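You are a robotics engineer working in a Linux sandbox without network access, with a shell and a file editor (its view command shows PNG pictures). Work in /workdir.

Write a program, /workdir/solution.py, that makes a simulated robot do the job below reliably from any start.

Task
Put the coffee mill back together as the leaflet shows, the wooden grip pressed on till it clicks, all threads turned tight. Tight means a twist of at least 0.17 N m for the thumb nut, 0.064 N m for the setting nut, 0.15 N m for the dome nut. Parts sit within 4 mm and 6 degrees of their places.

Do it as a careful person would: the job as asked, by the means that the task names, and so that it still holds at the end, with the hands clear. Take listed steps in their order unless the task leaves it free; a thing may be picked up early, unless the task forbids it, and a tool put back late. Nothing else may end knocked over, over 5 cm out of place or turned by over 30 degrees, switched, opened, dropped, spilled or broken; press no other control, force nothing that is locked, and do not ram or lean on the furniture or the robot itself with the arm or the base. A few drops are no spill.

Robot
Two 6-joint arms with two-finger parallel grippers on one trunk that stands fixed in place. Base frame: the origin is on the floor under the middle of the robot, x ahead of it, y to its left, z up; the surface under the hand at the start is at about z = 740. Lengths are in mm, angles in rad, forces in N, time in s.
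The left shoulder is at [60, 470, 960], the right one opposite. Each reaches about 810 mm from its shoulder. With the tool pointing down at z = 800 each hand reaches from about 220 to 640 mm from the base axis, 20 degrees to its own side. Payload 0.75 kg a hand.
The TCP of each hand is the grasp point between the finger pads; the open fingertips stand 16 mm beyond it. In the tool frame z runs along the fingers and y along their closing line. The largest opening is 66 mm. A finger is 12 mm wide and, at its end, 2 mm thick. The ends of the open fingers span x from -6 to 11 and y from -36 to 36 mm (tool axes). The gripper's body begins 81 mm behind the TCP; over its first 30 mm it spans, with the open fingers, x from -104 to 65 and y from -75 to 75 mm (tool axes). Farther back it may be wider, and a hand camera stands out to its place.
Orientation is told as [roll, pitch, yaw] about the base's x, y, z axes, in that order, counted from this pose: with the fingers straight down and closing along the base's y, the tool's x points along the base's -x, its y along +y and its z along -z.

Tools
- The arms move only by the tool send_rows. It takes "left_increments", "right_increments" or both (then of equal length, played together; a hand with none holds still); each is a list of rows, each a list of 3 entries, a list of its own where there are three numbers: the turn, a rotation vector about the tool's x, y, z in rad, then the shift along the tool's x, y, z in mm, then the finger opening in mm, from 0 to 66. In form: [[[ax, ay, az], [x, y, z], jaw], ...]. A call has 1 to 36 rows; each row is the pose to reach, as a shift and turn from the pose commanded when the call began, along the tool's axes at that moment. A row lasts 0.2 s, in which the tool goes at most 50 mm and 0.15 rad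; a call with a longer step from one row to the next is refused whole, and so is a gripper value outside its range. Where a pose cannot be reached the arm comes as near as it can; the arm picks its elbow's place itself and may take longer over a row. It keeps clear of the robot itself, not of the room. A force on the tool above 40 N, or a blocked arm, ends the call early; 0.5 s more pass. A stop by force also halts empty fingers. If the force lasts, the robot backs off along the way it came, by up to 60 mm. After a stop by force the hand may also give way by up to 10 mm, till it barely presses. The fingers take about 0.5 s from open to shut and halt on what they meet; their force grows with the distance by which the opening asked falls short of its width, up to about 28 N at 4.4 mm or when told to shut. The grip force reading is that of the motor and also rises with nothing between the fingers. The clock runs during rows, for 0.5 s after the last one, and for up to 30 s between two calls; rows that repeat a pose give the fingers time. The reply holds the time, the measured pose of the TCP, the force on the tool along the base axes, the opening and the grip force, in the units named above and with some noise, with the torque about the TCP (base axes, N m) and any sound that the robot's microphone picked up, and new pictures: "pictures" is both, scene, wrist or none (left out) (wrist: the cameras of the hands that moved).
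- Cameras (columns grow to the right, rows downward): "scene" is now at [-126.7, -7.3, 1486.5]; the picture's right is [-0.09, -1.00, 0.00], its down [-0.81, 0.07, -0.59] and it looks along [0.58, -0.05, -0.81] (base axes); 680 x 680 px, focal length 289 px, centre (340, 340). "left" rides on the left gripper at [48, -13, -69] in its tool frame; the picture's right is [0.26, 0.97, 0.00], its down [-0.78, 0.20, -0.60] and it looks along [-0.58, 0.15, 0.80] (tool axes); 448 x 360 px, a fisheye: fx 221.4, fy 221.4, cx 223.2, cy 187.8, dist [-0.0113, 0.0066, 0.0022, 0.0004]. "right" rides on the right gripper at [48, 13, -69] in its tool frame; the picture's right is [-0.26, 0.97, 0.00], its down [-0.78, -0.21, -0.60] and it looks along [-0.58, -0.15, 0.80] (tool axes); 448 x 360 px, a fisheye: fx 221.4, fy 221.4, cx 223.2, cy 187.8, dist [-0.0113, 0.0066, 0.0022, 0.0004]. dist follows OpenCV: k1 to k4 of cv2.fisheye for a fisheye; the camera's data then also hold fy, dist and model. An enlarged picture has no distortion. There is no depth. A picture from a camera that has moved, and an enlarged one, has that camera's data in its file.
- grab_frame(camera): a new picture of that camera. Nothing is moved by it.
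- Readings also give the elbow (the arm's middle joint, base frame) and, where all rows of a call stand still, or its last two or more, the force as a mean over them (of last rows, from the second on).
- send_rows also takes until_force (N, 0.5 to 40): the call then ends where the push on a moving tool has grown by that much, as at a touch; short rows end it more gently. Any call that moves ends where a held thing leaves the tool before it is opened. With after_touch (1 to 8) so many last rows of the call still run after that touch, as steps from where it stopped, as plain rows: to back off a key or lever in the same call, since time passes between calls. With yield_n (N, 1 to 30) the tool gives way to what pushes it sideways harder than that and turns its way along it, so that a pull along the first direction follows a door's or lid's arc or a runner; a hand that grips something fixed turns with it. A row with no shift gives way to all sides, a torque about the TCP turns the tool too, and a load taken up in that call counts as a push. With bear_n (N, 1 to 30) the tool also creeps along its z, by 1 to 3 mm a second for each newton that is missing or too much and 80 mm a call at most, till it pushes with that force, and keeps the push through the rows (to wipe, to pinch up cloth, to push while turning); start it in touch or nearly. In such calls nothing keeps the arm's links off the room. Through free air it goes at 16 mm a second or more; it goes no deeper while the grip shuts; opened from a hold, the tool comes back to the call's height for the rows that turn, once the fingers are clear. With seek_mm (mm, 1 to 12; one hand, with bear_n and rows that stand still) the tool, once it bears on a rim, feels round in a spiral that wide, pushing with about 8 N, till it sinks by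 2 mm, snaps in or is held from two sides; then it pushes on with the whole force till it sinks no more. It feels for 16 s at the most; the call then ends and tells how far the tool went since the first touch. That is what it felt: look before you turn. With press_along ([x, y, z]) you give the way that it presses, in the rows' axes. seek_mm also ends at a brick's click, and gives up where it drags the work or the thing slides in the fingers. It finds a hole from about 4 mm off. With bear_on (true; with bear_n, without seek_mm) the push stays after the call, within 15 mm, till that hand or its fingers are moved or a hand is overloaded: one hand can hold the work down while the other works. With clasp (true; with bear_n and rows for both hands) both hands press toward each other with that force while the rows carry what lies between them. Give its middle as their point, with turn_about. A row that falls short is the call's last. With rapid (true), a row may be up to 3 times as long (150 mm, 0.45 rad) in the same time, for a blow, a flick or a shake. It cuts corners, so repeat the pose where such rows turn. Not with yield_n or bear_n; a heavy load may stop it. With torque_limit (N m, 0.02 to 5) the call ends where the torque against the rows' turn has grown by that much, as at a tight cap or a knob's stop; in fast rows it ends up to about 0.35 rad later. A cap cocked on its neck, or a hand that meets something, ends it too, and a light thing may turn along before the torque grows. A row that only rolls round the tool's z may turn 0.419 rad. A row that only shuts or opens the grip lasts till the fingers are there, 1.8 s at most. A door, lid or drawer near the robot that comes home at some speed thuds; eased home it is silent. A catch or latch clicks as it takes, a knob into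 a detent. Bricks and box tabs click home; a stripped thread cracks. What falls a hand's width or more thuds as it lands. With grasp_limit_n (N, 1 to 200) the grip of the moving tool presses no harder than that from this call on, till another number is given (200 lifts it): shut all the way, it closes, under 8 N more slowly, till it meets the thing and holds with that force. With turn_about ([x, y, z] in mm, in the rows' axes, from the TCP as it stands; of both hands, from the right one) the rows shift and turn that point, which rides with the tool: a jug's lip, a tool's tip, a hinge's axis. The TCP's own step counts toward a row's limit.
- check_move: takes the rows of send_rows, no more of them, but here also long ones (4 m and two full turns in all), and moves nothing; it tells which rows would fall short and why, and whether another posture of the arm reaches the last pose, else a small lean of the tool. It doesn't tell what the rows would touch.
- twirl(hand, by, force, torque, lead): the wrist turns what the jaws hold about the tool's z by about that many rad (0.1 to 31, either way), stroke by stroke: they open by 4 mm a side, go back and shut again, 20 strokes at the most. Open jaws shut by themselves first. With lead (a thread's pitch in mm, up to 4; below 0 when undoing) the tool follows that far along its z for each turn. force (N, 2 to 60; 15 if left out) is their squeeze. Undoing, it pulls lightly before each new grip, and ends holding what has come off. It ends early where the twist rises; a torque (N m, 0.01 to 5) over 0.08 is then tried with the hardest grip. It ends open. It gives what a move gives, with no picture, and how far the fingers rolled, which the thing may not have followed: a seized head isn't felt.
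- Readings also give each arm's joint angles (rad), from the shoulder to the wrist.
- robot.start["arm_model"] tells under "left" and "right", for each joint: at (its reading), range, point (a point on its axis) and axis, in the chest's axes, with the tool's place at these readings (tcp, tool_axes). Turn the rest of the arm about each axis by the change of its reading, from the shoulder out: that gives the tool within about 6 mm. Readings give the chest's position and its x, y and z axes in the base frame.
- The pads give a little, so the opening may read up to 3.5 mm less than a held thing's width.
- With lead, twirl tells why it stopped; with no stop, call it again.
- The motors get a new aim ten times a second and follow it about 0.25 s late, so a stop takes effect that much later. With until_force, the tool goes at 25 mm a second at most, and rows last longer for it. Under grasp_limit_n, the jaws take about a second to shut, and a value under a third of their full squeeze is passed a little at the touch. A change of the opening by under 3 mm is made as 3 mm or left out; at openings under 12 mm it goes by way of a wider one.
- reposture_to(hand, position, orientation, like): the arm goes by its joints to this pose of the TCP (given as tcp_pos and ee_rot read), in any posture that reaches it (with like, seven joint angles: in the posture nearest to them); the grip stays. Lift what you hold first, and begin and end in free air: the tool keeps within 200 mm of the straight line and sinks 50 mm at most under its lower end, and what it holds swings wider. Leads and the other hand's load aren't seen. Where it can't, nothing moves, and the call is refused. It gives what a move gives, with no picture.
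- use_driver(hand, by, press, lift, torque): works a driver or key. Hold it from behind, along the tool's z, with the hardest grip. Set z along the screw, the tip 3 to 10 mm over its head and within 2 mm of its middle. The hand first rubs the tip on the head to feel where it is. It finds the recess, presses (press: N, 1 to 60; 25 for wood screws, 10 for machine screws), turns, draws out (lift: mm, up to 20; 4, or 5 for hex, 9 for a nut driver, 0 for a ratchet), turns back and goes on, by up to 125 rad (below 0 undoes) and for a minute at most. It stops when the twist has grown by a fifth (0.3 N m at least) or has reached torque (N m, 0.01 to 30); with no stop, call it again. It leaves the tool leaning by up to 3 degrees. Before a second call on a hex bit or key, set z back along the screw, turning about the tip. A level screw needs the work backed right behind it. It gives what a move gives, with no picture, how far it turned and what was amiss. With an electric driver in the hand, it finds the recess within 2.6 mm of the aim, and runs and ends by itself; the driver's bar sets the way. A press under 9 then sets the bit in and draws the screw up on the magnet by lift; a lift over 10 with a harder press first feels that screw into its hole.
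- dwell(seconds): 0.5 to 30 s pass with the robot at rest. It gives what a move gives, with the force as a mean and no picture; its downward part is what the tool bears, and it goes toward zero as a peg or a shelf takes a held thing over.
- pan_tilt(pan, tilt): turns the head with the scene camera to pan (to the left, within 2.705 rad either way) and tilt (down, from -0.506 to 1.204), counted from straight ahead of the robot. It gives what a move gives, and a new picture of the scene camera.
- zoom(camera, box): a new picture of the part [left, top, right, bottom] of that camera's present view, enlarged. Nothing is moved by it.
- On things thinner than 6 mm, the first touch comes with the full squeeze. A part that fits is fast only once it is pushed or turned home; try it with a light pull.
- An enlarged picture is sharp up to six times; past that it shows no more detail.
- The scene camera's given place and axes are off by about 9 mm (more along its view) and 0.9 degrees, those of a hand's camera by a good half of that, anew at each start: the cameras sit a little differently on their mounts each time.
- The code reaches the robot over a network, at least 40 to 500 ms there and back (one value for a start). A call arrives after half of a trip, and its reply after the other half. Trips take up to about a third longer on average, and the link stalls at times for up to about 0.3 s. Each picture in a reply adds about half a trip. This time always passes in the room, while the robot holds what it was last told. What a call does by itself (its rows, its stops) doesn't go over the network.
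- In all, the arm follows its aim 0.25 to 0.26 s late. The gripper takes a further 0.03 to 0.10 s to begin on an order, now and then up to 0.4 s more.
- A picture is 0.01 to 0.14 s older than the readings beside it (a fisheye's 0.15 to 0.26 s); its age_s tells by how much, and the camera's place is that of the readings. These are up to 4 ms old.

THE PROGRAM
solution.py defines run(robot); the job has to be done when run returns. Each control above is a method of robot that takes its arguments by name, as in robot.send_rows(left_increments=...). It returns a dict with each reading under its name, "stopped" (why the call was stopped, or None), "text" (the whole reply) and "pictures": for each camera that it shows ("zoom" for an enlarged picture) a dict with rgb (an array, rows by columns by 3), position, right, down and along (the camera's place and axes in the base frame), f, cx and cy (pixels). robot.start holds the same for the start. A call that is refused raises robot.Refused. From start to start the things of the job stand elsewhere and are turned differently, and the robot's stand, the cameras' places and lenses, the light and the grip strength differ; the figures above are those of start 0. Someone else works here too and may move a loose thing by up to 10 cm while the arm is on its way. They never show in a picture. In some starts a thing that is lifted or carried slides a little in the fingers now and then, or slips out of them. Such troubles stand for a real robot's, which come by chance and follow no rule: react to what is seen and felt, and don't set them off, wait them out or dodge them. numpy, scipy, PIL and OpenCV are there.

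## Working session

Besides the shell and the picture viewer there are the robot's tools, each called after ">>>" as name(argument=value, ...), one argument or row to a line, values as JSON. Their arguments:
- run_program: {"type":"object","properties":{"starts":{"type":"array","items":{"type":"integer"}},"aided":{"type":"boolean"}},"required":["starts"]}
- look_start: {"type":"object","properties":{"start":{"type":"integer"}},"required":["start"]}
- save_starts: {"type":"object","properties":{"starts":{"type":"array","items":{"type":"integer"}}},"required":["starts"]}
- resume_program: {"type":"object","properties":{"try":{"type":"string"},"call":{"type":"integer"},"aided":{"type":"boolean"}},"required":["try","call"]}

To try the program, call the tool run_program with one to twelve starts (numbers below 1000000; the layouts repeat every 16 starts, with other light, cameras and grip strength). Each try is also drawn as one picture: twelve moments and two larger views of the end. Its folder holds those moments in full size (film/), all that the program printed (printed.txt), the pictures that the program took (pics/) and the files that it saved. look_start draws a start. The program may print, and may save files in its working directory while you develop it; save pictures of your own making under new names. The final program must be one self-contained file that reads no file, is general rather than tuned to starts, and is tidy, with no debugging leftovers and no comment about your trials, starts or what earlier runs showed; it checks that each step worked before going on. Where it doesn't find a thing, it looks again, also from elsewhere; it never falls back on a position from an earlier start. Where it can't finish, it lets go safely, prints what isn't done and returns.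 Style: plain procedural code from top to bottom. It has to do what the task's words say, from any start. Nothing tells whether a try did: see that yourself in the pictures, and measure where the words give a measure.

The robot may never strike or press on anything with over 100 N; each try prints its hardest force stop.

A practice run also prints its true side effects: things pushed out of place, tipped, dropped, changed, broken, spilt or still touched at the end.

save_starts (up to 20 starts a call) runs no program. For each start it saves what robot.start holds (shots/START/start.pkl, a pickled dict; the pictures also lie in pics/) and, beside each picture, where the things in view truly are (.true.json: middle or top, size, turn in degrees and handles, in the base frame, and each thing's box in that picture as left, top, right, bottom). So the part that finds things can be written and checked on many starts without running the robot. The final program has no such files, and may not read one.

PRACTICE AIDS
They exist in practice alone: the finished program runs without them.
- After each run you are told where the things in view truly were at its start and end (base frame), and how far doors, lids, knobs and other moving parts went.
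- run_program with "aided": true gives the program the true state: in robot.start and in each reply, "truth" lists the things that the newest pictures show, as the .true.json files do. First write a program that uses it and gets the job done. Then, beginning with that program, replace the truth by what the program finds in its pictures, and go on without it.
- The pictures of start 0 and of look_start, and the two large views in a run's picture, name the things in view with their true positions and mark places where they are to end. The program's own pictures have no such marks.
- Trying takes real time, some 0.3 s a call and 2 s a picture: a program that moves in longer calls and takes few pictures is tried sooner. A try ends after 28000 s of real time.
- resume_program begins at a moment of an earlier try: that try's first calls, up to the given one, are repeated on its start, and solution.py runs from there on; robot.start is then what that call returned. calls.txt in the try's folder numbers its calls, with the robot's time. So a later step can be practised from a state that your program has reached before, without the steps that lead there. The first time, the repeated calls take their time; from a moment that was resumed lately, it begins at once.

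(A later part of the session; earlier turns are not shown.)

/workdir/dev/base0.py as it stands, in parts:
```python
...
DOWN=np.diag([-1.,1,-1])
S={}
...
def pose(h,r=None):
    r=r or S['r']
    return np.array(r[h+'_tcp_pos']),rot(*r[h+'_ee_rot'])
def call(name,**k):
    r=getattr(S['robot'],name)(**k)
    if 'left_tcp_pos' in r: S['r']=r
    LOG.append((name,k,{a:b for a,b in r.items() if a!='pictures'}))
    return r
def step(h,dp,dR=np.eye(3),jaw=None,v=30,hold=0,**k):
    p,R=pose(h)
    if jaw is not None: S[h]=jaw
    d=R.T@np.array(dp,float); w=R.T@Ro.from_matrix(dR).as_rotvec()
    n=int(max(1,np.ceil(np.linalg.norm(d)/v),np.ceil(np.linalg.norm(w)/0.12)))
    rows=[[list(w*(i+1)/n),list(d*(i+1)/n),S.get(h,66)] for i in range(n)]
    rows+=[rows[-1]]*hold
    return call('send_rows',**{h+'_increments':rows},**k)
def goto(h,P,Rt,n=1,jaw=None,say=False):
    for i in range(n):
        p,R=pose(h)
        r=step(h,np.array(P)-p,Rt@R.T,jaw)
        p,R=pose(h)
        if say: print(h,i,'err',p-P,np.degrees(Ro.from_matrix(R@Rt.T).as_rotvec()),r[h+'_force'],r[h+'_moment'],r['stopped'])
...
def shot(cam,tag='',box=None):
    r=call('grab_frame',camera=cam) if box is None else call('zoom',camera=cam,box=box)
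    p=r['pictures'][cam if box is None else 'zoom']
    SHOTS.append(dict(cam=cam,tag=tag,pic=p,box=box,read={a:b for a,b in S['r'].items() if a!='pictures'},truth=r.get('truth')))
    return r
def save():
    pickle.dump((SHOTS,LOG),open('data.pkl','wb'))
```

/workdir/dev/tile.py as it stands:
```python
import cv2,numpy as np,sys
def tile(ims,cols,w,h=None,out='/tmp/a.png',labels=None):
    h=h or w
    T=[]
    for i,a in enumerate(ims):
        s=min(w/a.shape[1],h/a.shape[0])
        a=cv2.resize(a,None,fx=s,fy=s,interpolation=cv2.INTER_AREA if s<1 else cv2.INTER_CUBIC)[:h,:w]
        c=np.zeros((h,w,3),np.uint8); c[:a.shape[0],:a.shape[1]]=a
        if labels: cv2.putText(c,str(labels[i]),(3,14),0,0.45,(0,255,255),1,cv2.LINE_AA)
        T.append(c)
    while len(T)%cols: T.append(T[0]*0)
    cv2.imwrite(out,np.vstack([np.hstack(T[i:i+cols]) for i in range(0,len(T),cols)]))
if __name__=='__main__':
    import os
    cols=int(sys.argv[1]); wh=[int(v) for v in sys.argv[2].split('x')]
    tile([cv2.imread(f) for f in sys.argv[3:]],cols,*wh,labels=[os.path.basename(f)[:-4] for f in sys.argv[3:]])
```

View /tmp/a.png

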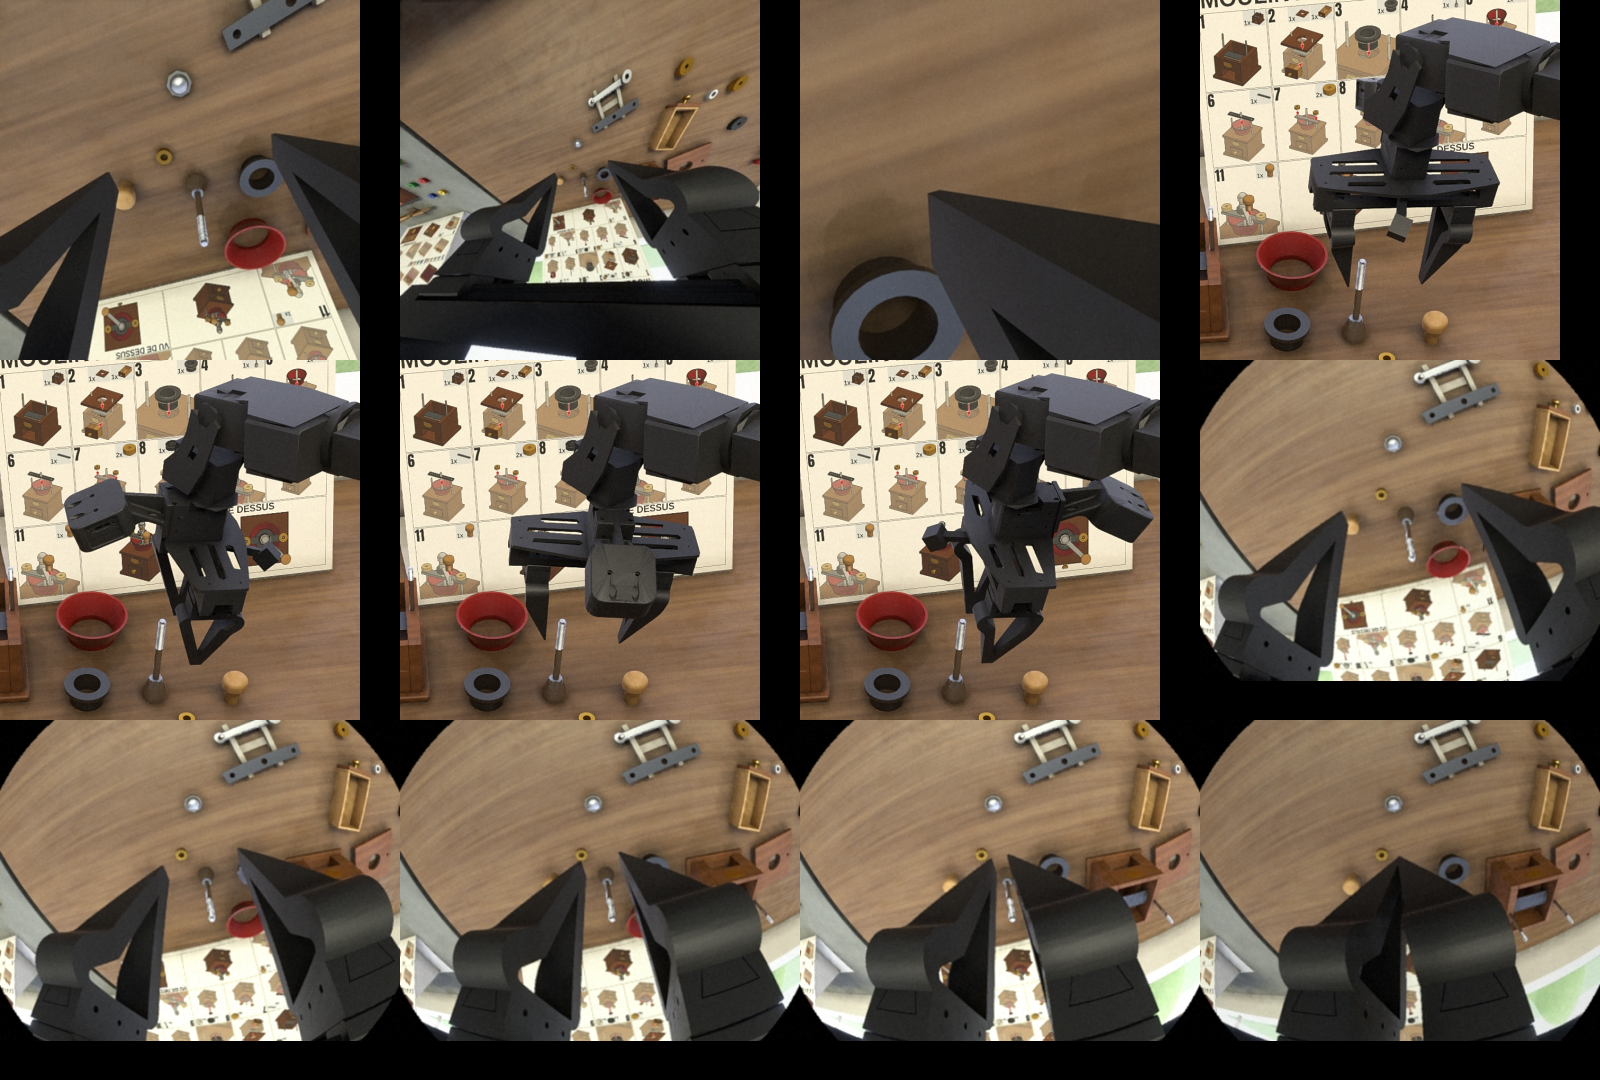

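```bash
cd /workdir; cat > dev/kin.py <<'E'
SHOULDER={'left':np.array([60.,470,960]),'right':np.array([60.,-470,960])}
UPPER,FORE,HAND=305.85,300.0,199.7
def Rx(a): return Ro.from_rotvec([a,0,0]).as_matrix()
def Ry(a): return Ro.from_rotvec([0,a,0]).as_matrix()
def Rz(a): return Ro.from_rotvec([0,0,a]).as_matrix()
def fk(h,q):
    A=Rz(q[0])@Ry(q[1]); B=A@Ry(q[2]); C=B@Rz(q[3])@Ry(q[4])@Rz(q[5])
    return SHOULDER[h]+UPPER*A[:,2]+FORE*B[:,2]+HAND*C[:,2],C
def ik(h,p,R):
    w=p-HAND*R[:,2]-SHOULDER[h]; d=np.linalg.norm(w)
    c=(d*d-UPPER**2-FORE**2)/(2*UPPER*FORE)
    if c>0.97: return None
    e=np.arccos(c)
    q=[np.arctan2(w[1],w[0]),np.arccos(w[2]/d)-np.arctan2(FORE*np.sin(e),UPPER+FORE*c),e]
    M=(Rz(q[0])@Ry(q[1]+e)).T@R
    return np.array(q+[np.arctan2(M[1,2],M[0,2]),np.arccos(M[2,2]),np.arctan2(M[2,1],-M[2,0])])
def aim(yaw,tilt=0,roll=0): return Rz(np.radians(yaw))@Ry(-np.radians(tilt))@Rx(np.radians(roll))@DOWN
E
cat dev/base0.py dev/kin.py > /tmp/k.py; cat >> /tmp/k.py <<'E'
Sh,L=pickle.load(open('runs/004_start9/data.pkl','rb'))
for n,k,r in L[:8]+L[95:115:2]:
    if 'left_tcp_pos' not in r: continue
    for h in ['right']:
        q=ik(h,*pose(h,r)); j=np.delete(r[h+'_joint angles'],2)
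        print(h,j,(q-j)*1000)
E
python3 /tmp/k.py
cat dev/base0.py dev/kin.py > solution.py; cat >> solution.py <<'E'
def run(robot):
    S['robot']=robot; S['r']=robot.start
    T={t['name']:t for t in robot.start['truth']}
    goto('left',[350,400,1000],aim(0))
    for b in [[260,250,373,363],[330,260,443,373],[190,280,303,393],[260,310,373,423],[320,310,433,423],[180,180,460,460]]: shot('scene','geo',b)
    rng=np.random.default_rng(0)
    for h,sg in [('right',-1),('left',1)]:
        n=0
        while n<36:
            P=np.array([rng.uniform(330,660),sg*rng.uniform(-20,300),rng.uniform(930,980)])
            if P[0]<450 and n%2: P[2]-=0
            R=aim(-sg*rng.uniform(-50,70),rng.choice([0,0,20,40]),rng.uniform(-10,10))
            if ik(h,P,R) is None: continue
            goto(h,P,R); shot(h,'cal'); n+=1
        goto(h,[350,400*sg,1000],aim(0))
    h='right'
    c=T['mill case']; a=np.radians(c['yaw'])
    st=np.array(c['centre'])+52*np.array([np.cos(a),np.sin(a),0]); st[2]=860
    R=aim(c['yaw']+90,45)
    goto(h,st+[-60,0,110],R,2,jaw=50,say=True); shot(h,'case')
    goto(h,st+[-30,0,40],R,2,say=True); shot(h,'case')
    goto(h,st,R,2,say=True); shot(h,'case'); shot('scene','case',[260,230,373,343])
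    r=step(h,[0,0,0],jaw=0); print(r[h+'_width'],r[h+'_grip_force'])
    shot(h,'case')
    for i in range(4):
        r=step(h,[0,0,15]); print(pose(h)[0],r[h+'_width'],r[h+'_force'],r[h+'_moment'],r['stopped'])
    shot(h,'case'); r=shot('scene','case',[260,230,373,343]); print(r['truth'][0])
    goto(h,[480,-60,950],R,1,say=True); r=shot('scene','case'); print(r['truth'][0])
    goto(h,[290,-100,950],R,1,say=True); r=shot('scene','case'); print(r['truth'][0])
    goto(h,[270,-100,880],R,2,say=True)
    goto(h,[270,-100,855],R,1,say=True)
    r=step(h,[0,0,0],jaw=50)
    step(h,[-20,0,60]); r=shot('scene','case'); print(r['truth'][0])
    save()
E
```

```text
right [-0.87  0.03  1.63  0.    1.51 -0.87] [   1.59  195.85 -196.44   -0.64   -0.45    2.66]
right [ 0.55  0.38  1.45 -0.02  1.33  0.54] [   0.42  196.75 -194.93    0.58   -0.15    0.31]
right [ 0.55  0.38  1.41 -0.01  1.35  0.56] [   0.68  195.73 -194.78   -0.46   -0.14   -0.21]
right [0.55 0.38 1.41 0.   1.35 0.56] [   0.84  196.65 -196.25   -1.09   -0.5     1.08]
right [0.55 0.38 1.41 0.01 1.35 0.56] [   0.39  196.12 -196.04    0.65   -0.19   -0.86]
right [0.55 0.38 1.43 0.   1.34 0.55] [   1.12  197.17 -195.75   -1.73    0.22    0.04]
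right [0.55 0.38 1.42 0.   1.35 0.55] [  -0.74  195.6  -196.19   -0.68   -1.07    1.41]
right [ 0.55  0.38  1.42 -0.01  1.35 -0.22] [   0.15  195.54 -195.64   -0.68   -1.48    1.42]
right [ 0.55  0.38  1.42 -0.    1.35 -1.02] [  -0.66  195.18 -195.14    0.25    0.59    0.73]
right [ 0.55  0.38  1.42  0.    1.34 -0.24] [   0.38  194.97 -194.71   -1.52   -0.62    2.27]
right [ 0.55  0.38  1.42  0.    1.34 -2.45] [   0.56  197.06 -196.56   -0.13    2.      0.13]
right [0.55 0.38 1.42 0.   1.34 1.33] [   0.82  195.9  -195.68   -2.     -0.09    3.27]
right [0.55 0.38 1.42 0.   1.35 2.12] [   0.56  194.7  -195.35   -2.     -0.76    2.56]
right [0.55 0.38 1.42 0.   1.34 1.35] [   0.11  195.97 -196.23    0.01    0.64    2.1 ]
```

>>> run_program(
  starts=[9],
  aided=true,
)

```text
start 9: the program ran to its end; ended at 218 s after 181 calls; force stops 1, the hardest at 40 N; side effects: none; picture: runs/005_start9/film.png
truly, at the start (base frame, mm): mill case middle [648.0, -47.0, 812.0], turned -96.0 degrees; grounds tray middle [482.0, 36.0, 757.0], turned -108.0 degrees; top board middle [643.0, 123.0, 754.0], turned -80.0 degrees; burr ring middle [573.0, -170.0, 752.0], turned -111.0 degrees; burr spindle middle [566.0, -247.0, 797.0], turned -126.0 degrees; red hopper middle [679.0, -197.0, 756.0], turned -91.0 degrees; iron bridge middle [411.0, -118.0, 753.0], turned -78.0 degrees; white spacer middle [441.0, 122.0, 746.0], turned -88.0 degrees; mill crank middle [358.0, -128.0, 761.0], turned -78.0 degrees; brass collar middle [517.0, -272.0, 744.0], turned -97.0 degrees; thumb nut middle [371.0, 39.0, 746.0], turned -59.0 degrees; thumb nut middle [438.0, 173.0, 746.0], turned -93.0 degrees; setting nut middle [540.0, 234.0, 745.0], turned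 -55.0 degrees; dome nut middle [446.0, -229.0, 749.0], turned -98.0 degrees; wooden grip middle [543.0, -333.0, 759.0], turned -68.0 degrees; red wound bobbin middle [390.0, -810.0, 746.0], turned -90.0 degrees
truly, at the end (base frame, mm): mill case middle [296.0, -58.0, 812.0], turned -129.0 degrees; grounds tray middle [419.0, 68.0, 757.0], turned -143.0 degrees; top board middle [643.0, 123.0, 754.0], turned -80.0 degrees; burr ring middle [546.0, -186.0, 752.0], turned -53.0 degrees; burr spindle middle [566.0, -247.0, 797.0], turned -126.0 degrees; red hopper middle [679.0, -197.0, 756.0], turned -91.0 degrees; iron bridge middle [413.0, -118.0, 753.0], turned -78.0 degrees; white spacer middle [441.0, 122.0, 746.0], turned -88.0 degrees; mill crank middle [345.0, -114.0, 761.0], turned -121.0 degrees; brass collar middle [517.0, -272.0, 744.0], turned -97.0 degrees; thumb nut middle [371.0, 39.0, 746.0], turned -59.0 degrees; thumb nut middle [438.0, 173.0, 746.0], turned -93.0 degrees; setting nut middle [540.0, 234.0, 745.0], turned -55.0 degrees; dome nut middle [446.0, -229.0, 749.0], turned -98.0 degrees; wooden grip middle [543.0, -333.0, 759.0], turned -68.0 degrees; blue xylophone bar middle [445.0, 440.0, 745.0], turned -92.0 degrees
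right 0 err [ 3.74 -5.98 -3.2 ] [-0.63  0.66 -0.24] [-6.8, -6.6, -0.1] [0.0, 0.02, 0.07] None
right 1 err [ 1.04  1.22 -1.3 ] [-0.21 -0.07  0.01] [-3.6, -5.1, -0.8] [-0.04, 0.05, 0.08] None
right 0 err [-5.56  6.02 -0.1 ] [-0.09  0.32  0.26] [-6.2, -7.2, -0.4] [-0.07, 0.07, -0.03] None
right 1 err [2.64 1.02 1.2 ] [ 0.6  -0.45  0.06] [2.2, 2.1, 2.7] [-0.04, 0.07, -0.03] None
right 0 err [-1.66 -2.88 -1.5 ] [-0.09 -0.08 -0.38] [-7.7, -6.6, 0.5] [0.0, -0.07, -0.02] None
right 1 err [0.74 1.12 0.6 ] [-0.15  0.1   0.17] [-9.6, -7.0, 1.0] [0.01, -0.03, -0.02] None
5.3 32.7
[641.2 -98.2 861.2] 5.3 [-5.6, -3.0, -2.8] [-0.08, -0.06, -0.01] None
[638.9 -99.6 861. ] 5.3 [0.3, 0.8, -6.1] [-0.08, -0.04, -0.04] None
[ 637.6 -101.   866.2] 5.3 [1.1, 0.9, -8.2] [-0.2, -0.08, 0.01] None
[ 635.2 -102.5  867.5] 5.3 [6.4, 6.2, -9.9] [-0.15, -0.09, 0.01] None
{'name': 'mill case', 'centre': [638.0, -60.0, 815.0], 'size': [128.0, 128.0, 144.0], 'yaw': -95.0, 'tilt': 3, 'foot_top_z': [740.0, 891.0]}
right 0 err [147.  -48.2 -89.3] [-3.5   3.98 -0.66] [-7.3, -6.8, -0.8] [0.01, 0.0, -0.01] stopped in row 3 (right hand): the force on the tool passed its limit at 40 N (the readings are from after the stop); the commanded pose is now the measured one
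{'name': 'mill case', 'centre': [632.0, -64.0, 812.0], 'size': [128.0, 128.0, 144.0], 'yaw': -98.0, 'tilt': 0, 'foot_top_z': [740.0, 884.0]}
right 0 err [  2.1  -2.8 -12.4] [-1.53 -0.36  0.08] [1.4, 6.0, -7.3] [-0.19, 0.06, 0.11] None
{'name': 'mill case', 'centre': [312.0, -67.0, 885.0], 'size': [128.0, 128.0, 144.0], 'yaw': -125.0, 'tilt': 11, 'foot_top_z': [797.0, 972.0]}
right 0 err [ 3.6  1.8 13.2] [ 1.34 -0.66 -0.37] [0.2, 0.7, -2.2] [-0.29, 0.05, -0.02] None
right 1 err [-0.1 -0.1 -0.5] [ 0.19 -0.11  0.01] [-1.0, 0.6, -2.5] [-0.32, 0.08, -0.03] None
right 0 err [-2.8  7.5  5.9] [ 0.87 -0.58  1.44] [-3.1, 1.0, 6.0] [-0.37, -0.01, 0.0] None
{'name': 'mill case', 'centre': [296.0, -58.0, 812.0], 'size': [128.0, 128.0, 144.0], 'yaw': -129.0, 'tilt': 0, 'foot_top_z': [740.0, 884.0]}
```

```bash
cd /workdir/dev; python3 -c "
import pickle
from tile import *
S,L=pickle.load(open('../runs/005_start9/data.pkl','rb'))
ims=[s['pic']['rgb'][:,:,::-1] for s in S if s['tag']=='case']
ims=[a[200:500,150:450] if i>6 else a for i,a in enumerate(ims)]
tile(ims,4,400,340)
"
```

```text
(no output)
```

View /tmp/a.png

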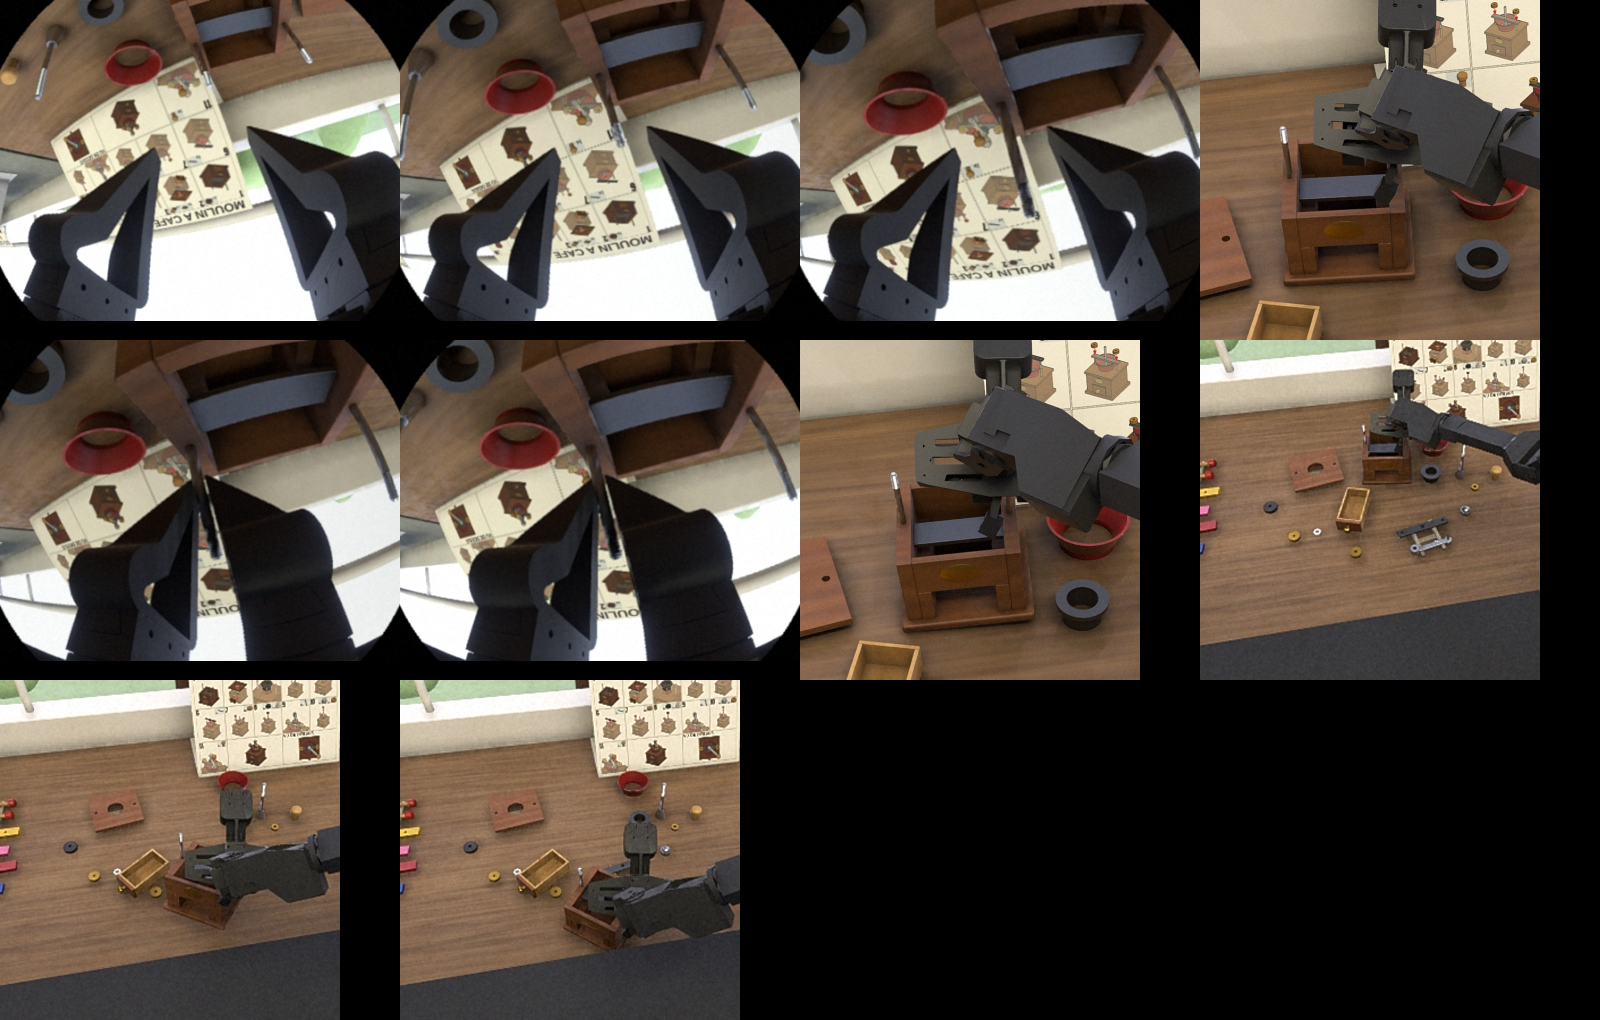

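```bash
cd /workdir; cat dev/base0.py dev/kin.py > /tmp/k.py; cat >> /tmp/k.py <<'E'
Sh,L=pickle.load(open('runs/005_start9/data.pkl','rb'))
st=pickle.load(open('shots/9/start.pkl','rb'))
def ik2(h,p,R):
    w=p-HAND*R[:,2]-SHOULDER[h]; d=np.linalg.norm(w)
    c=min(1,(d*d-UPPER**2-FORE**2)/(2*UPPER*FORE))
    e=np.arccos(c)
    q=[np.arctan2(w[1],w[0]),np.arccos(w[2]/d)-np.arctan2(FORE*np.sin(e),UPPER+FORE*c),e]
    M=(Rz(q[0])@Ry(q[1]+e)).T@R
    return np.array(q+[np.arctan2(M[1,2],M[0,2]),np.arccos(M[2,2]),np.arctan2(M[2,1],-M[2,0])])
def jac(h,q):
    p,R=fk(h,q); J=np.zeros((6,6))
    for i in range(6):
        d=np.zeros(6); d[i]=1e-5; p2,R2=fk(h,q+d)
        J[:3,i]=(p2-p)/1e-5/1000; J[3:,i]=Ro.from_matrix(R2@R.T).as_rotvec()/1e-5
    return J
for h in ['right','left']:
    p,R=pose(h,st); q=ik2(h,p,R)
    from scipy.optimize import least_squares
    def track(x,say=False):
        pc=p+x[:3]; Rc=Ro.from_rotvec(x[3:]/1000).as_matrix()@DOWN
        D=[];F=[];Q=[];TT=[];SG=[]
        for n,k,r in L[:155]:
            if n!='send_rows' or h+'_increments' not in k: continue
            rows=k[h+'_increments']
            if rows[-1][2]<60: break
            qs=[ik2(h,pc,Rc)]+[ik2(h,pc+Rc@w[1],Rc@Ro.from_rotvec(w[0]).as_matrix()) for w in rows]
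            pc=pc+Rc@rows[-1][1]; Rc=Rc@Ro.from_rotvec(rows[-1][0]).as_matrix()
            pm,Rm=pose(h,r); qm=ik2(h,pm,Rm)
            J=jac(h,qm)
            D.append((qm-qs[-1])*1000); Q.append(qm); TT.append(J.T@np.r_[r[h+'_force'],r[h+'_moment']]); SG.append(np.clip((qs[-1]-qs[-2])/0.005,-1,1))
            F.append(J[2])
        return map(np.array,(D,Q,TT,SG,F))
    def res(x,say=False):
        D,Q,TT,SG,F=track(x); out=[]
        for j in range(6):
            A=[SG[:,j]]
            if j in(1,2,3,4): A.append(F[:,j])
            if j in (1,2): A.append(np.sin(Q[:,1]+Q[:,2]))
            if j==1: A.append(np.sin(Q[:,1]))
            A=np.array(A).T
            c=np.linalg.lstsq(A,D[:,j],rcond=None)[0]; e=D[:,j]-A@c; out.append(e)
            if say:
                B=np.c_[A[:,1:],TT[:,j]]; c2=np.linalg.lstsq(B,D[:,j],rcond=None)[0]
                print(h,j,c,'sd',e.std().round(2),'| with torque',c2,(D[:,j]-B@c2).std().round(2),'fric',np.mean(TT[:,j]*SG[:,j]).round(2))
        if say: print(np.c_[D,SG][:12].round(1))
        return np.concatenate(out)
    x=least_squares(res,np.zeros(6),diff_step=None,x_scale=1.0).x; print(x); res(x,True)
E
python3 /tmp/k.py
```

```text
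[ 0.69 -0.4   4.14  5.54  9.09 -3.23]
right 0 [-5.23] sd 3.95 | with torque [1.08] 6.31 fric -0.12
right 1 [-11.99  13.39  11.06  19.68] sd 8.65 | with torque [21.26 21.37  8.24 -9.64] 11.59 fric 0.32
right 2 [-11.36 -77.22 -19.39] sd 11.55 | with torque [-80.88 -22.29   7.81] 9.82 fric -1.57
right 3 [ -7.81 -19.32] sd 5.44 | with torque [-65.88 -19.63] 7.23 fric 0.02
right 4 [ -1.33 -32.75] sd 6.39 | with torque [-40.35  -0.98] 6.42 fric 0.71
right 5 [-8.55] sd 6.32 | with torque [153.03] 8.35 fric -0.04
[[-11.3   5.5  12.5  -6.4  11.3  -1.5   1.    1.   -1.    1.   -0.8  -1. ]
 [-12.9   7.7   0.6  15.6   9.9 -23.9   1.   -1.    1.   -1.   -1.    1. ]
 [ 10.4   4.6  13.7  -9.4   3.   -2.5  -1.    1.   -1.    1.    1.    1. ]
 [ -6.1  28.1   0.9  11.    1.  -10.4   1.   -1.    1.   -1.   -1.    1. ]
 [  6.7  -0.5  24.5 -10.8  -6.3   5.7  -1.    1.   -1.    1.    1.   -1. ]
 [ -9.7  23.1  -4.6  21.2   6.1 -29.6   1.   -1.    1.   -1.   -1.    1. ]
 [ -0.    1.   18.2  -8.6  -3.5   5.8  -1.    1.   -1.    1.    1.   -1. ]
 [ -4.8  -1.5  30.4   6.5 -11.3  -3.5   1.    1.   -1.   -1.    1.    1. ]
 [  5.2   3.7  21.5 -15.4  -0.6   3.5  -1.    1.   -1.    1.    1.   -1. ]
 [  3.7  24.6  -9.9   4.3   5.5 -10.2  -1.   -1.    1.   -1.   -1.    1. ]
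 [  7.1   0.1  18.   -3.6   3.8  10.3  -1.    1.   -1.    1.    1.   -1. ]
 [  3.2  13.5  -2.5 -13.2   2.4  10.7  -0.3   0.7   0.7   1.    1.   -1. ]]
[ 0.83 -1.6   8.22 -1.37 -0.75 -1.92]
left 0 [-2.7] sd 3.33 | with torque [2.61] 4.05 fric -0.1
left 1 [-12.92 -15.25   1.77  10.35] sd 7.46 | with torque [40.51 36.64 -0.05 -7.83] 11.23 fric 0.26
left 2 [-12.04  70.38  36.57] sd 7.54 | with torque [43.43 27.42  6.58] 7.68 fric -1.63
left 3 [ -4.27 -52.91] sd 3.28 | with torque [-97.9   -4.27] 4.6 fric -0.02
left 4 [ -3.59 -61.44] sd 5.37 | with torque [-85.37  -3.15] 4.62 fric 0.68
left 5 [-8.18] sd 4.7 | with torque [113.05] 6.09 fric -0.05
[[  2.5  17.7   3.4   0.    2.2   0.8   1.   -1.    1.   -0.6  -1.    1. ]
 [  8.1  -0.8  36.2  -7.3  -6.7  -1.   -1.    1.   -1.    1.    1.    1. ]
 [  0.7  14.5   2.2 -11.3   7.2  17.6  -1.    1.   -1.    1.    1.   -1. ]
 [ -5.4  10.1  18.9   6.7   0.1  -6.5   1.    1.   -1.   -1.    1.    1. ]
 [  6.9   6.   22.9   1.9  -1.7  14.   -1.    1.   -1.   -1.    1.   -1. ]
 [ -2.6  38.5  -4.3  -4.8   6.6  -2.3   1.    1.    1.    1.    1.    1. ]
 [ -1.6  35.2   2.    1.    5.1  -6.1  -1.   -1.    1.    1.   -1.    1. ]
 [ -3.6  33.4  -2.6   9.7   0.8   7.8   1.   -1.    1.   -1.    1.   -1. ]
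 [ -3.3   6.3  11.6  -4.4  12.8  -2.2   1.    1.   -1.    1.   -1.    1. ]
 [ -4.2  -6.8  45.1  -3.  -15.6   4.9  -1.    1.   -1.   -0.6   1.   -1. ]
 [ -0.7   5.5  22.5  10.6  -3.8  -8.7   1.    1.   -1.   -1.    1.    1. ]
 [ -3.1  25.8   0.3  -5.6   7.4   9.9   1.   -1.    1.    1.   -1.   -1. ]]
```

```bash
cd /workdir; sed -e 's/pc=pc+Rc@rows\[-1\]\[1\]; Rc=Rc@Ro.from_rotvec(rows\[-1\]\[0\]).as_matrix()/pc=pc+Rm@rows[-1][1]; Rc=Ro.from_rotvec(Rm@rows[-1][0]).as_matrix()@Rc; qs[-2]=qs[-2]-qs[-1]+ik2(h,pc,Rc); qs[-1]=ik2(h,pc,Rc)/; s/D=\[\];F=\[\]/Rm=R;D=[];F=[]/; s/if say: print(np.c_.*/pass/' /tmp/k.py > /tmp/k2.py; python3 /tmp/k2.py
cat dev/base0.py dev/kin.py > solution.py; cat >> solution.py <<'E'
def run(robot):
    S['robot']=robot; S['r']=robot.start
    h='right'
    goto('left',[350,400,1000],aim(0))
    goto(h,[320,-20,930],aim(0))
    print(robot.check_move(right_increments=[[[0,0,0],[0,0,0],66]]))
    print(robot.check_move(right_increments=[[[0,0,0],[-50*i,0,0],66] for i in range(1,6)])['text'])
    def show(tag,r):
        q=ik(h,*pose(h)); print(tag,pose(h)[0],((q-q0)*1000).round(1),r[h+'_force'],r[h+'_moment'])
    q0=ik(h,*pose(h))
    for i in range(6): show('dwell',call('dwell',seconds=0.5*2**(i//2)))
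    p0,R0=fk(h,q0)
    cur=[q0.copy()]
    def jrows(qs):
        p,R=fk(h,cur[0]); rows=[]
        for q in qs:
            p2,R2=fk(h,q); rows.append([list(Ro.from_matrix(R.T@R2).as_rotvec()),list(R.T@(p2-p)),66])
        cur[0]=qs[-1]
        return call('send_rows',right_increments=rows)
    for v in [5,10,15,20,25,30,35,40,35,30,25,20,15,10,5,0,-5,-10,-15,-20,-15,-10,-5,0,5,10,15]:
        show('all %d'%v,jrows([q0+v/1000*np.array([1,1,-1,1,1,1])]))
    for i in range(3): show('dwell',call('dwell',seconds=1))
    rng=np.random.default_rng(1)
    for n,rep in [(6,1),(10,1),(6,2)]:
      for i in range(5):
        d=rng.normal(0,0.012,6); jrows([q0+d])
        a=np.array([12,25,-25,12,12,25])/1000
        qs=[q0+a*(-1)**k*(1-k/n) for k in range(n+1) for _ in range(rep)]
        show(f'dither {n} {rep}',jrows(qs))
    save()
E
```

```text
[ -5.39   0.98 -20.78  23.18  45.24   6.77]
right 0 [-0.31] sd 13.68 | with torque [-4.38] 13.51 fric -0.12
right 1 [ -19.53 -205.09  -86.94  -33.46] sd 33.42 | with torque [-186.16  -71.87  -37.04  -24.44] 34.99 fric 0.3
right 2 [-10.33 509.54 192.92] sd 77.48 | with torque [461.42 171.81  11.65] 76.02 fric -1.52
right 3 [ 3.97 34.95] sd 36.53 | with torque [77.22 58.17] 35.71 fric 0.01
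right 4 [ -22.99 -132.52] sd 63.63 | with torque [-258.52  -14.  ] 63.85 fric 0.71
right 5 [-3.14] sd 31.01 | with torque [149.03] 30.49 fric -0.04
[ -2.95   0.84 -24.59  25.07  34.79 -29.39]
left 0 [0.77] sd 8.87 | with torque [1.39] 8.86 fric -0.1
left 1 [-10.71  50.91  11.81  -4.42] sd 30.7 | with torque [104.26  41.32  -5.63 -11.07] 31.18 fric 0.26
left 2 [-17.73  27.93  30.68] sd 52.6 | with torque [ 2.09 21.13 11.87] 51.25 fric -1.57
left 3 [-11.07 121.15] sd 25.18 | with torque [21.32 14.73] 27.04 fric -0.02
left 4 [ -1.85 -24.35] sd 38.14 | with torque [-66.11  -7.08] 36.97 fric 0.7
left 5 [-10.05] sd 22.66 | with torque [126.47] 23.52 fric -0.05
```

>>> run_program(
  starts=[9],
)

```text
start 9: the program ran to its end; ended at 100 s after 70 calls; force stops 0; side effects: none; picture: runs/006_start9/film.png
truly, at the start (base frame, mm): mill case middle [648.0, -47.0, 812.0], turned -96.0 degrees; grounds tray middle [482.0, 36.0, 757.0], turned -108.0 degrees; top board middle [643.0, 123.0, 754.0], turned -80.0 degrees; burr ring middle [573.0, -170.0, 752.0], turned -111.0 degrees; burr spindle middle [566.0, -247.0, 797.0], turned -126.0 degrees; red hopper middle [679.0, -197.0, 756.0], turned -91.0 degrees; iron bridge middle [411.0, -118.0, 753.0], turned -78.0 degrees; white spacer middle [441.0, 122.0, 746.0], turned -88.0 degrees; mill crank middle [358.0, -128.0, 761.0], turned -78.0 degrees; brass collar middle [517.0, -272.0, 744.0], turned -97.0 degrees; thumb nut middle [371.0, 39.0, 746.0], turned -59.0 degrees; thumb nut middle [438.0, 173.0, 746.0], turned -93.0 degrees; setting nut middle [540.0, 234.0, 745.0], turned -55.0 degrees; dome nut middle [446.0, -229.0, 749.0], turned -98.0 degrees; wooden grip middle [543.0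, -333.0, 759.0], turned -68.0 degrees; red wound bobbin middle [390.0, -810.0, 746.0], turned -90.0 degrees
truly, at the end (base frame, mm): mill case middle [648.0, -47.0, 812.0], turned -96.0 degrees; grounds tray middle [482.0, 36.0, 757.0], turned -108.0 degrees; top board middle [643.0, 123.0, 754.0], turned -80.0 degrees; burr ring middle [573.0, -170.0, 752.0], turned -111.0 degrees; burr spindle middle [566.0, -247.0, 797.0], turned -126.0 degrees; red hopper middle [679.0, -197.0, 756.0], turned -91.0 degrees; iron bridge middle [411.0, -118.0, 753.0], turned -78.0 degrees; white spacer middle [441.0, 122.0, 746.0], turned -88.0 degrees; mill crank middle [358.0, -128.0, 761.0], turned -78.0 degrees; brass collar middle [517.0, -272.0, 744.0], turned -97.0 degrees; thumb nut middle [371.0, 39.0, 746.0], turned -59.0 degrees; thumb nut middle [438.0, 173.0, 746.0], turned -93.0 degrees; setting nut middle [540.0, 234.0, 745.0], turned -55.0 degrees; dome nut middle [446.0, -229.0, 749.0], turned -98.0 degrees; wooden grip middle [543.0, -333.0, 759.0], turned -68.0 degrees; bridge rest middle [385.0, -123.0, 745.0], turned -78.0 degrees
0.02, -0.02]
all -10 [328.7 -30.4 909.9] [-11.1   9.3  -0.  -13.7 -14.9  -8.2] [3.4, 5.2, -0.1] [-0.09, -0.02, 0.07]
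all -5 [325.2 -30.6 911.1] [-7.5  9.5 -4.3 -8.4  0.4 -5.9] [-2.4, -4.6, -1.9] [0.01, -0.03, 0.05]
all 0 [322.1 -27.9 911.2] [-1.6  9.2 -4.2 -3.3 -3.3  1.1] [-1.0, -3.1, -0.2] [-0.01, -0.06, 0.04]
all 5 [319.3 -26.8 911.5] [ 2.3 10.2 -7.1  1.7  2.4  4. ] [-0.8, -2.1, -0.3] [-0.06, -0.03, 0.07]
all 10 [316.1 -24.8 911.1] [ 7.1 10.3 -6.   8.3  0.3  9.6] [-1.2, -2.5, 0.0] [-0.02, -0.02, 0.06]
all 15 [312.5 -24.  910.1] [ 12.6  14.9 -10.3  12.1  10.1  12.2] [-3.5, -6.2, -1.0] [0.01, -0.08, 0.07]
dwell [312.4 -23.7 910.2] [ 12.5  15.3 -11.5  13.4  10.5  11.9] [-2.4, -5.8, 0.4] [0.04, -0.04, 0.06]
dwell [312.1 -23.5 910.1] [ 13.8  14.7 -10.1  11.7   8.7  13.6] [-2.6, -6.2, 0.6] [0.01, -0.06, 0.05]
dwell [312.  -23.3 910.2] [ 14.2  15.2 -11.2  11.7   9.4  13.9] [-2.6, -5.9, -0.4] [0.01, -0.05, 0.07]
dither 6 1 [318.1 -25.7 907.5] [  6.   21.5 -13.2   0.2   5.6   1.8] [0.5, 2.7, -0.2] [-0.03, -0.05, -0.05]
dither 6 1 [319.6 -24.6 907.5] [  3.8  22.7 -15.6   2.   -0.2   3.5] [3.8, 7.8, 0.1] [-0.04, 0.04, -0.05]
dither 6 1 [320.  -26.  906.6] [ 2.5 18.5 -5.1  0.3 -7.5  4.6] [2.4, 4.3, 0.4] [-0.01, 0.06, 0.0]
dither 6 1 [320.3 -27.2 906.3] [ 0.9 18.8 -4.4 -0.1 -4.   3. ] [1.1, 3.3, -0.5] [-0.05, -0.03, 0.04]
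dither 6 1 [321.4 -27.9 912.4] [-1.6  5.5 -2.   0.  -3.6  0.4] [-2.1, -3.0, -0.5] [-0.05, 0.07, -0.01]
dither 10 1 [319.  -26.9 910. ] [ 3.7 12.1 -5.3 -0.7  0.8  5.8] [-1.5, -3.0, -0.9] [0.04, -0.01, -0.02]
dither 10 1 [320.9 -25.8 911.4] [  1.   14.8 -14.9   0.7   2.8  -1.2] [0.1, 0.9, -0.2] [0.03, -0.03, -0.04]
dither 10 1 [320.2 -25.5 911.1] [  3.   16.8 -17.3  -0.7   5.9   1. ] [1.0, 1.5, -0.4] [-0.06, 0.03, 0.0]
dither 10 1 [318.6 -24.6 909.4] [  6.5  18.  -13.6  -0.6   1.1   3.6] [-0.1, 2.4, 0.2] [0.01, -0.01, -0.03]
dither 10 1 [317.6 -25.7 909.6] [  6.3  16.8 -12.    1.6   6.6   0.8] [-1.8, -2.0, -1.1] [-0.02, -0.02, -0.07]
dither 6 2 [319.4 -25.5 907.6] [  4.1  20.  -11.1   0.   -0.8   2. ] [1.6, 2.1, -0.4] [0.01, -0.05, -0.01]
dither 6 2 [319.4 -27.4 909.2] [ 2.7 15.4 -8.1 -1.1  4.8  0.8] [-0.2, -0.3, -1.4] [-0.05, 0.01, -0.01]
dither 6 2 [319.4 -25.4 910. ] [  4.1  16.7 -13.5   0.2   2.6   2. ] [0.4, 0.2, 0.1] [-0.05, -0.04, 0.02]
dither 6 2 [319.1 -24.9 909.5] [  6.1  20.7 -18.8  -2.5   7.    6.4] [0.9, 0.1, -0.8] [0.01, 0.04, 0.0]
dither 6 2 [319.9 -24.5 911.8] [  4.2  14.8 -16.3   0.    1.5   0.2] [1.7, 3.6, 0.0] [-0.06, -0.02, -0.03]
```

```bash
cd /workdir; cut -c1-600 runs/006_start9/printed.txt | head -50
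```

```text
{'stopped': None, 'text': 'every row is in reach', 'every row is in reach': '', 'pictures': {}}
right hand would fall short: row 3, 4, 5 (row 3: the arm is stretched; short by 37.0 mm and 0.0 rad; no clear posture reaches the last pose from here)
dwell [320.5 -27.8 915.2] [ 0.6  1.2 -3.8 -1.7  1.7  2.9] [-3.9, -6.2, -1.1] [0.05, 0.04, 0.07]
dwell [320.5 -27.6 915.2] [ 0.8  1.9 -5.1 -1.6  2.2  3.1] [-3.8, -6.7, -0.8] [0.08, 0.01, 0.05]
dwell [320.6 -27.3 915.3] [ 0.9  3.1 -7.5 -1.6  3.5  3.2] [-3.3, -5.4, -0.3] [0.06, 0.03, 0.05]
dwell [320.7 -27.1 915.3] [ 1.3  1.7 -5.2 -2.4 -0.3  1.7] [-3.2, -5.9, 0.0] [0.1, -0.01, 0.05]
dwell [320.7 -26.8 915.4] [ 1.6  2.7 -7.2 -2.4  0.8  2. ] [-2.4, -5.0, 0.0] [0.05, 0.02, 0.0]
dwell [320.6 -26.6 915.4] [ 1.9  3.2 -8.1 -2.4  1.2  2.3] [-2.7, -4.3, -1.2] [0.03, 0.01, 0.06]
all 5 [319.7 -26.6 913. ] [  1.7  11.8 -14.8   2.   10.    3.2] [-5.1, -7.2, -1.2] [0.0, -0.06, 0.05]
all 10 [316.3 -24.3 912.5] [  6.7  15.9 -20.4   9.8  14.6   6.8] [-2.2, -6.8, 0.0] [0.03, -0.02, 0.08]
all 15 [312.3 -23.6 910.4] [ 12.6  20.1 -20.5  13.7  20.5  13.8] [-3.2, -6.6, -0.8] [0.0, -0.03, 0.05]
all 20 [309.2 -21.  910.8] [ 20.2  23.  -26.9  14.1  24.1  21.3] [-2.4, -3.8, -0.3] [-0.09, 0.03, 0.09]
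all 25 [306.9 -20.2 908.8] [ 22.1  27.8 -28.4  21.3  26.9  22.9] [-2.7, -6.7, -0.2] [0.0, -0.07, 0.03]
all 30 [303.8 -18.2 908. ] [ 27.1  31.8 -32.8  27.   30.1  28.9] [-3.0, -5.7, 0.3] [-0.08, 0.0, 0.08]
all 35 [300.9 -17.5 906.4] [ 30.7  36.7 -35.6  32.1  36.1  33.5] [-3.3, -6.6, -1.2] [0.0, -0.07, 0.06]
all 40 [296.3 -14.6 905.7] [ 40.6  38.5 -36.6  34.1  34.7  41. ] [-3.4, -6.6, -1.0] [0.02, -0.05, 0.07]
all 35 [295.6 -13.9 905.7] [ 40.3  42.  -42.7  39.5  40.1  40.9] [-2.5, -4.6, -1.4] [0.07, 0.0, -0.09]
all 30 [297.  -14.4 906. ] [ 40.3  41.5 -42.8  32.2  39.3  41. ] [-1.9, -6.2, -1.8] [0.05, 0.02, -0.03]
all 25 [302.  -14.3 905.9] [ 34.3  41.5 -43.   25.6  27.4  34.4] [1.2, 2.8, -0.1] [-0.01, 0.03, -0.06]
all 20 [305.3 -16.4 905.9] [ 29.5  42.  -43.9  18.5  29.9  30.7] [0.1, 2.1, -0.5] [-0.03, 0.05, -0.07]
all 15 [308.8 -16.5 905.7] [ 24.8  41.5 -42.7  14.9  20.5  26.8] [1.7, 6.2, 0.4] [0.0, 0.06, -0.1]
all 10 [312.7 -18.8 905.7] [ 16.2  41.  -41.8  14.5  20.1  18.3] [2.2, 3.0, -0.7] [0.07, -0.03, -0.05]
all 5 [315.4 -20.8 904.7] [ 12.   39.4 -35.5   8.7  14.7  12.1] [4.8, 8.0, -0.2] [-0.01, 0.03, -0.05]
all 0 [318.2 -22.4 905.7] [  7.7  35.4 -31.9   3.7  11.2   8.8] [4.4, 7.4, -0.5] [0.01, 0.03, -0.07]
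all -5 [320.3 -24.4 907.1] [  2.9  25.1 -18.5   2.    0.3   2.5] [3.4, 6.2, -0.9] [-0.03, 0.07, -0.1]
all -10 [323.4 -26.4 907.2] [ -2.4  25.9 -20.2  -2.9   3.   -2. ] [2.1, 4.0, -1.1] [0.07, 0.0, -0.08]
all -15 [326.2 -28.5 909.4] [ -4.9  11.9  -2.8 -14.  -13.5  -2. ] [3.9, 7.1, -0.3] [0.0, 0.04, -0.05]
all -20 [329.2 -30.2 909.8] [-10.9  10.9  -2.5 -16.  -14.2  -9.5] [5.2, 7.3, -0.4] [0.0, 0.09, -0.09]
all -15 [329.2 -30.5 910.1] [-11.2   9.7  -1.3 -16.  -14.2  -9.8] [4.5, 6.7, -0.5] [-0.03, 0.02, -0.02]
all -10 [328.7 -30.4 909.9] [-11.1   9.3  -0.  -13.7 -14.9  -8.2] [3.4, 5.2, -0.1] [-0.09, -0.02, 0.07]
all -5 [325.2 -30.6 911.1] [-7.5  9.5 -4.3 -8.4  0.4 -5.9] [-2.4, -4.6, -1.9] [0.01, -0.03, 0.05]
all 0 [322.1 -27.9 911.2] [-1.6  9.2 -4.2 -3.3 -3.3  1.1] [-1.0, -3.1, -0.2] [-0.01, -0.06, 0.04]
all 5 [319.3 -26.8 911.5] [ 2.3 10.2 -7.1  1.7  2.4  4. ] [-0.8, -2.1, -0.3] [-0.06, -0.03, 0.07]
all 10 [316.1 -24.8 911.1] [ 7.1 10.3 -6.   8.3  0.3  9.6] [-1.2, -2.5, 0.0] [-0.02, -0.02, 0.06]
all 15 [312.5 -24.  910.1] [ 12.6  14.9 -10.3  12.1  10.1  12.2] [-3.5, -6.2, -1.0] [0.01, -0.08, 0.07]
dwell [312.4 -23.7 910.2] [ 12.5  15.3 -11.5  13.4  10.5  11.9] [-2.4, -5.8, 0.4] [0.04, -0.04, 0.06]
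dwell [312.1 -23.5 910.1] [ 13.8  14.7 -10.1  11.7   8.7  13.6] [-2.6, -6.2, 0.6] [0.01, -0.06, 0.05]
dwell [312.  -23.3 910.2] [ 14.2  15.2 -11.2  11.7   9.4  13.9] [-2.6, -5.9, -0.4] [0.01, -0.05, 0.07]
dither 6 1 [318.1 -25.7 907.5] [  6.   21.5 -13.2   0.2   5.6   1.8] [0.5, 2.7, -0.2] [-0.03, -0.05, -0.05]
dither 6 1 [319.6 -24.6 907.5] [  3.8  22.7 -15.6   2.   -0.2   3.5] [3.8, 7.8, 0.1] [-0.04, 0.04, -0.05]
dither 6 1 [320.  -26.  906.6] [ 2.5 18.5 -5.1  0.3 -7.5  4.6] [2.4, 4.3, 0.4] [-0.01, 0.06, 0.0]
dither 6 1 [320.3 -27.2 906.3] [ 0.9 18.8 -4.4 -0.1 -4.   3. ] [1.1, 3.3, -0.5] [-0.05, -0.03, 0.04]
dither 6 1 [321.4 -27.9 912.4] [-1.6  5.5 -2.   0.  -3.6  0.4] [-2.1, -3.0, -0.5] [-0.05, 0.07, -0.01]
dither 10 1 [319.  -26.9 910. ] [ 3.7 12.1 -5.3 -0.7  0.8  5.8] [-1.5, -3.0, -0.9] [0.04, -0.01, -0.02]
dither 10 1 [320.9 -25.8 911.4] [  1.   14.8 -14.9   0.7   2.8  -1.2] [0.1, 0.9, -0.2] [0.03, -0.03, -0.04]
dither 10 1 [320.2 -25.5 911.1] [  3.   16.8 -17.3  -0.7   5.9   1. ] [1.0, 1.5, -0.4] [-0.06, 0.03, 0.0]
dither 10 1 [318.6 -24.6 909.4] [  6.5  18.  -13.6  -0.6   1.1   3.6] [-0.1, 2.4, 0.2] [0.01, -0.01, -0.03]
dither 10 1 [317.6 -25.7 909.6] [  6.3  16.8 -12.    1.6   6.6   0.8] [-1.8, -2.0, -1.1] [-0.02, -0.02, -0.07]
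dither 6 2 [319.4 -25.5 907.6] [  4.1  20.  -11.1   0.   -0.8   2. ] [1.6, 2.1, -0.4] [0.01, -0.05, -0.01]
dither 6 2 [319.4 -27.4 909.2] [ 2.7 15.4 -8.1 -1.1  4.8  0.8] [-0.2, -0.3, -1.4] [-0.05, 0.01, -0.01]
```

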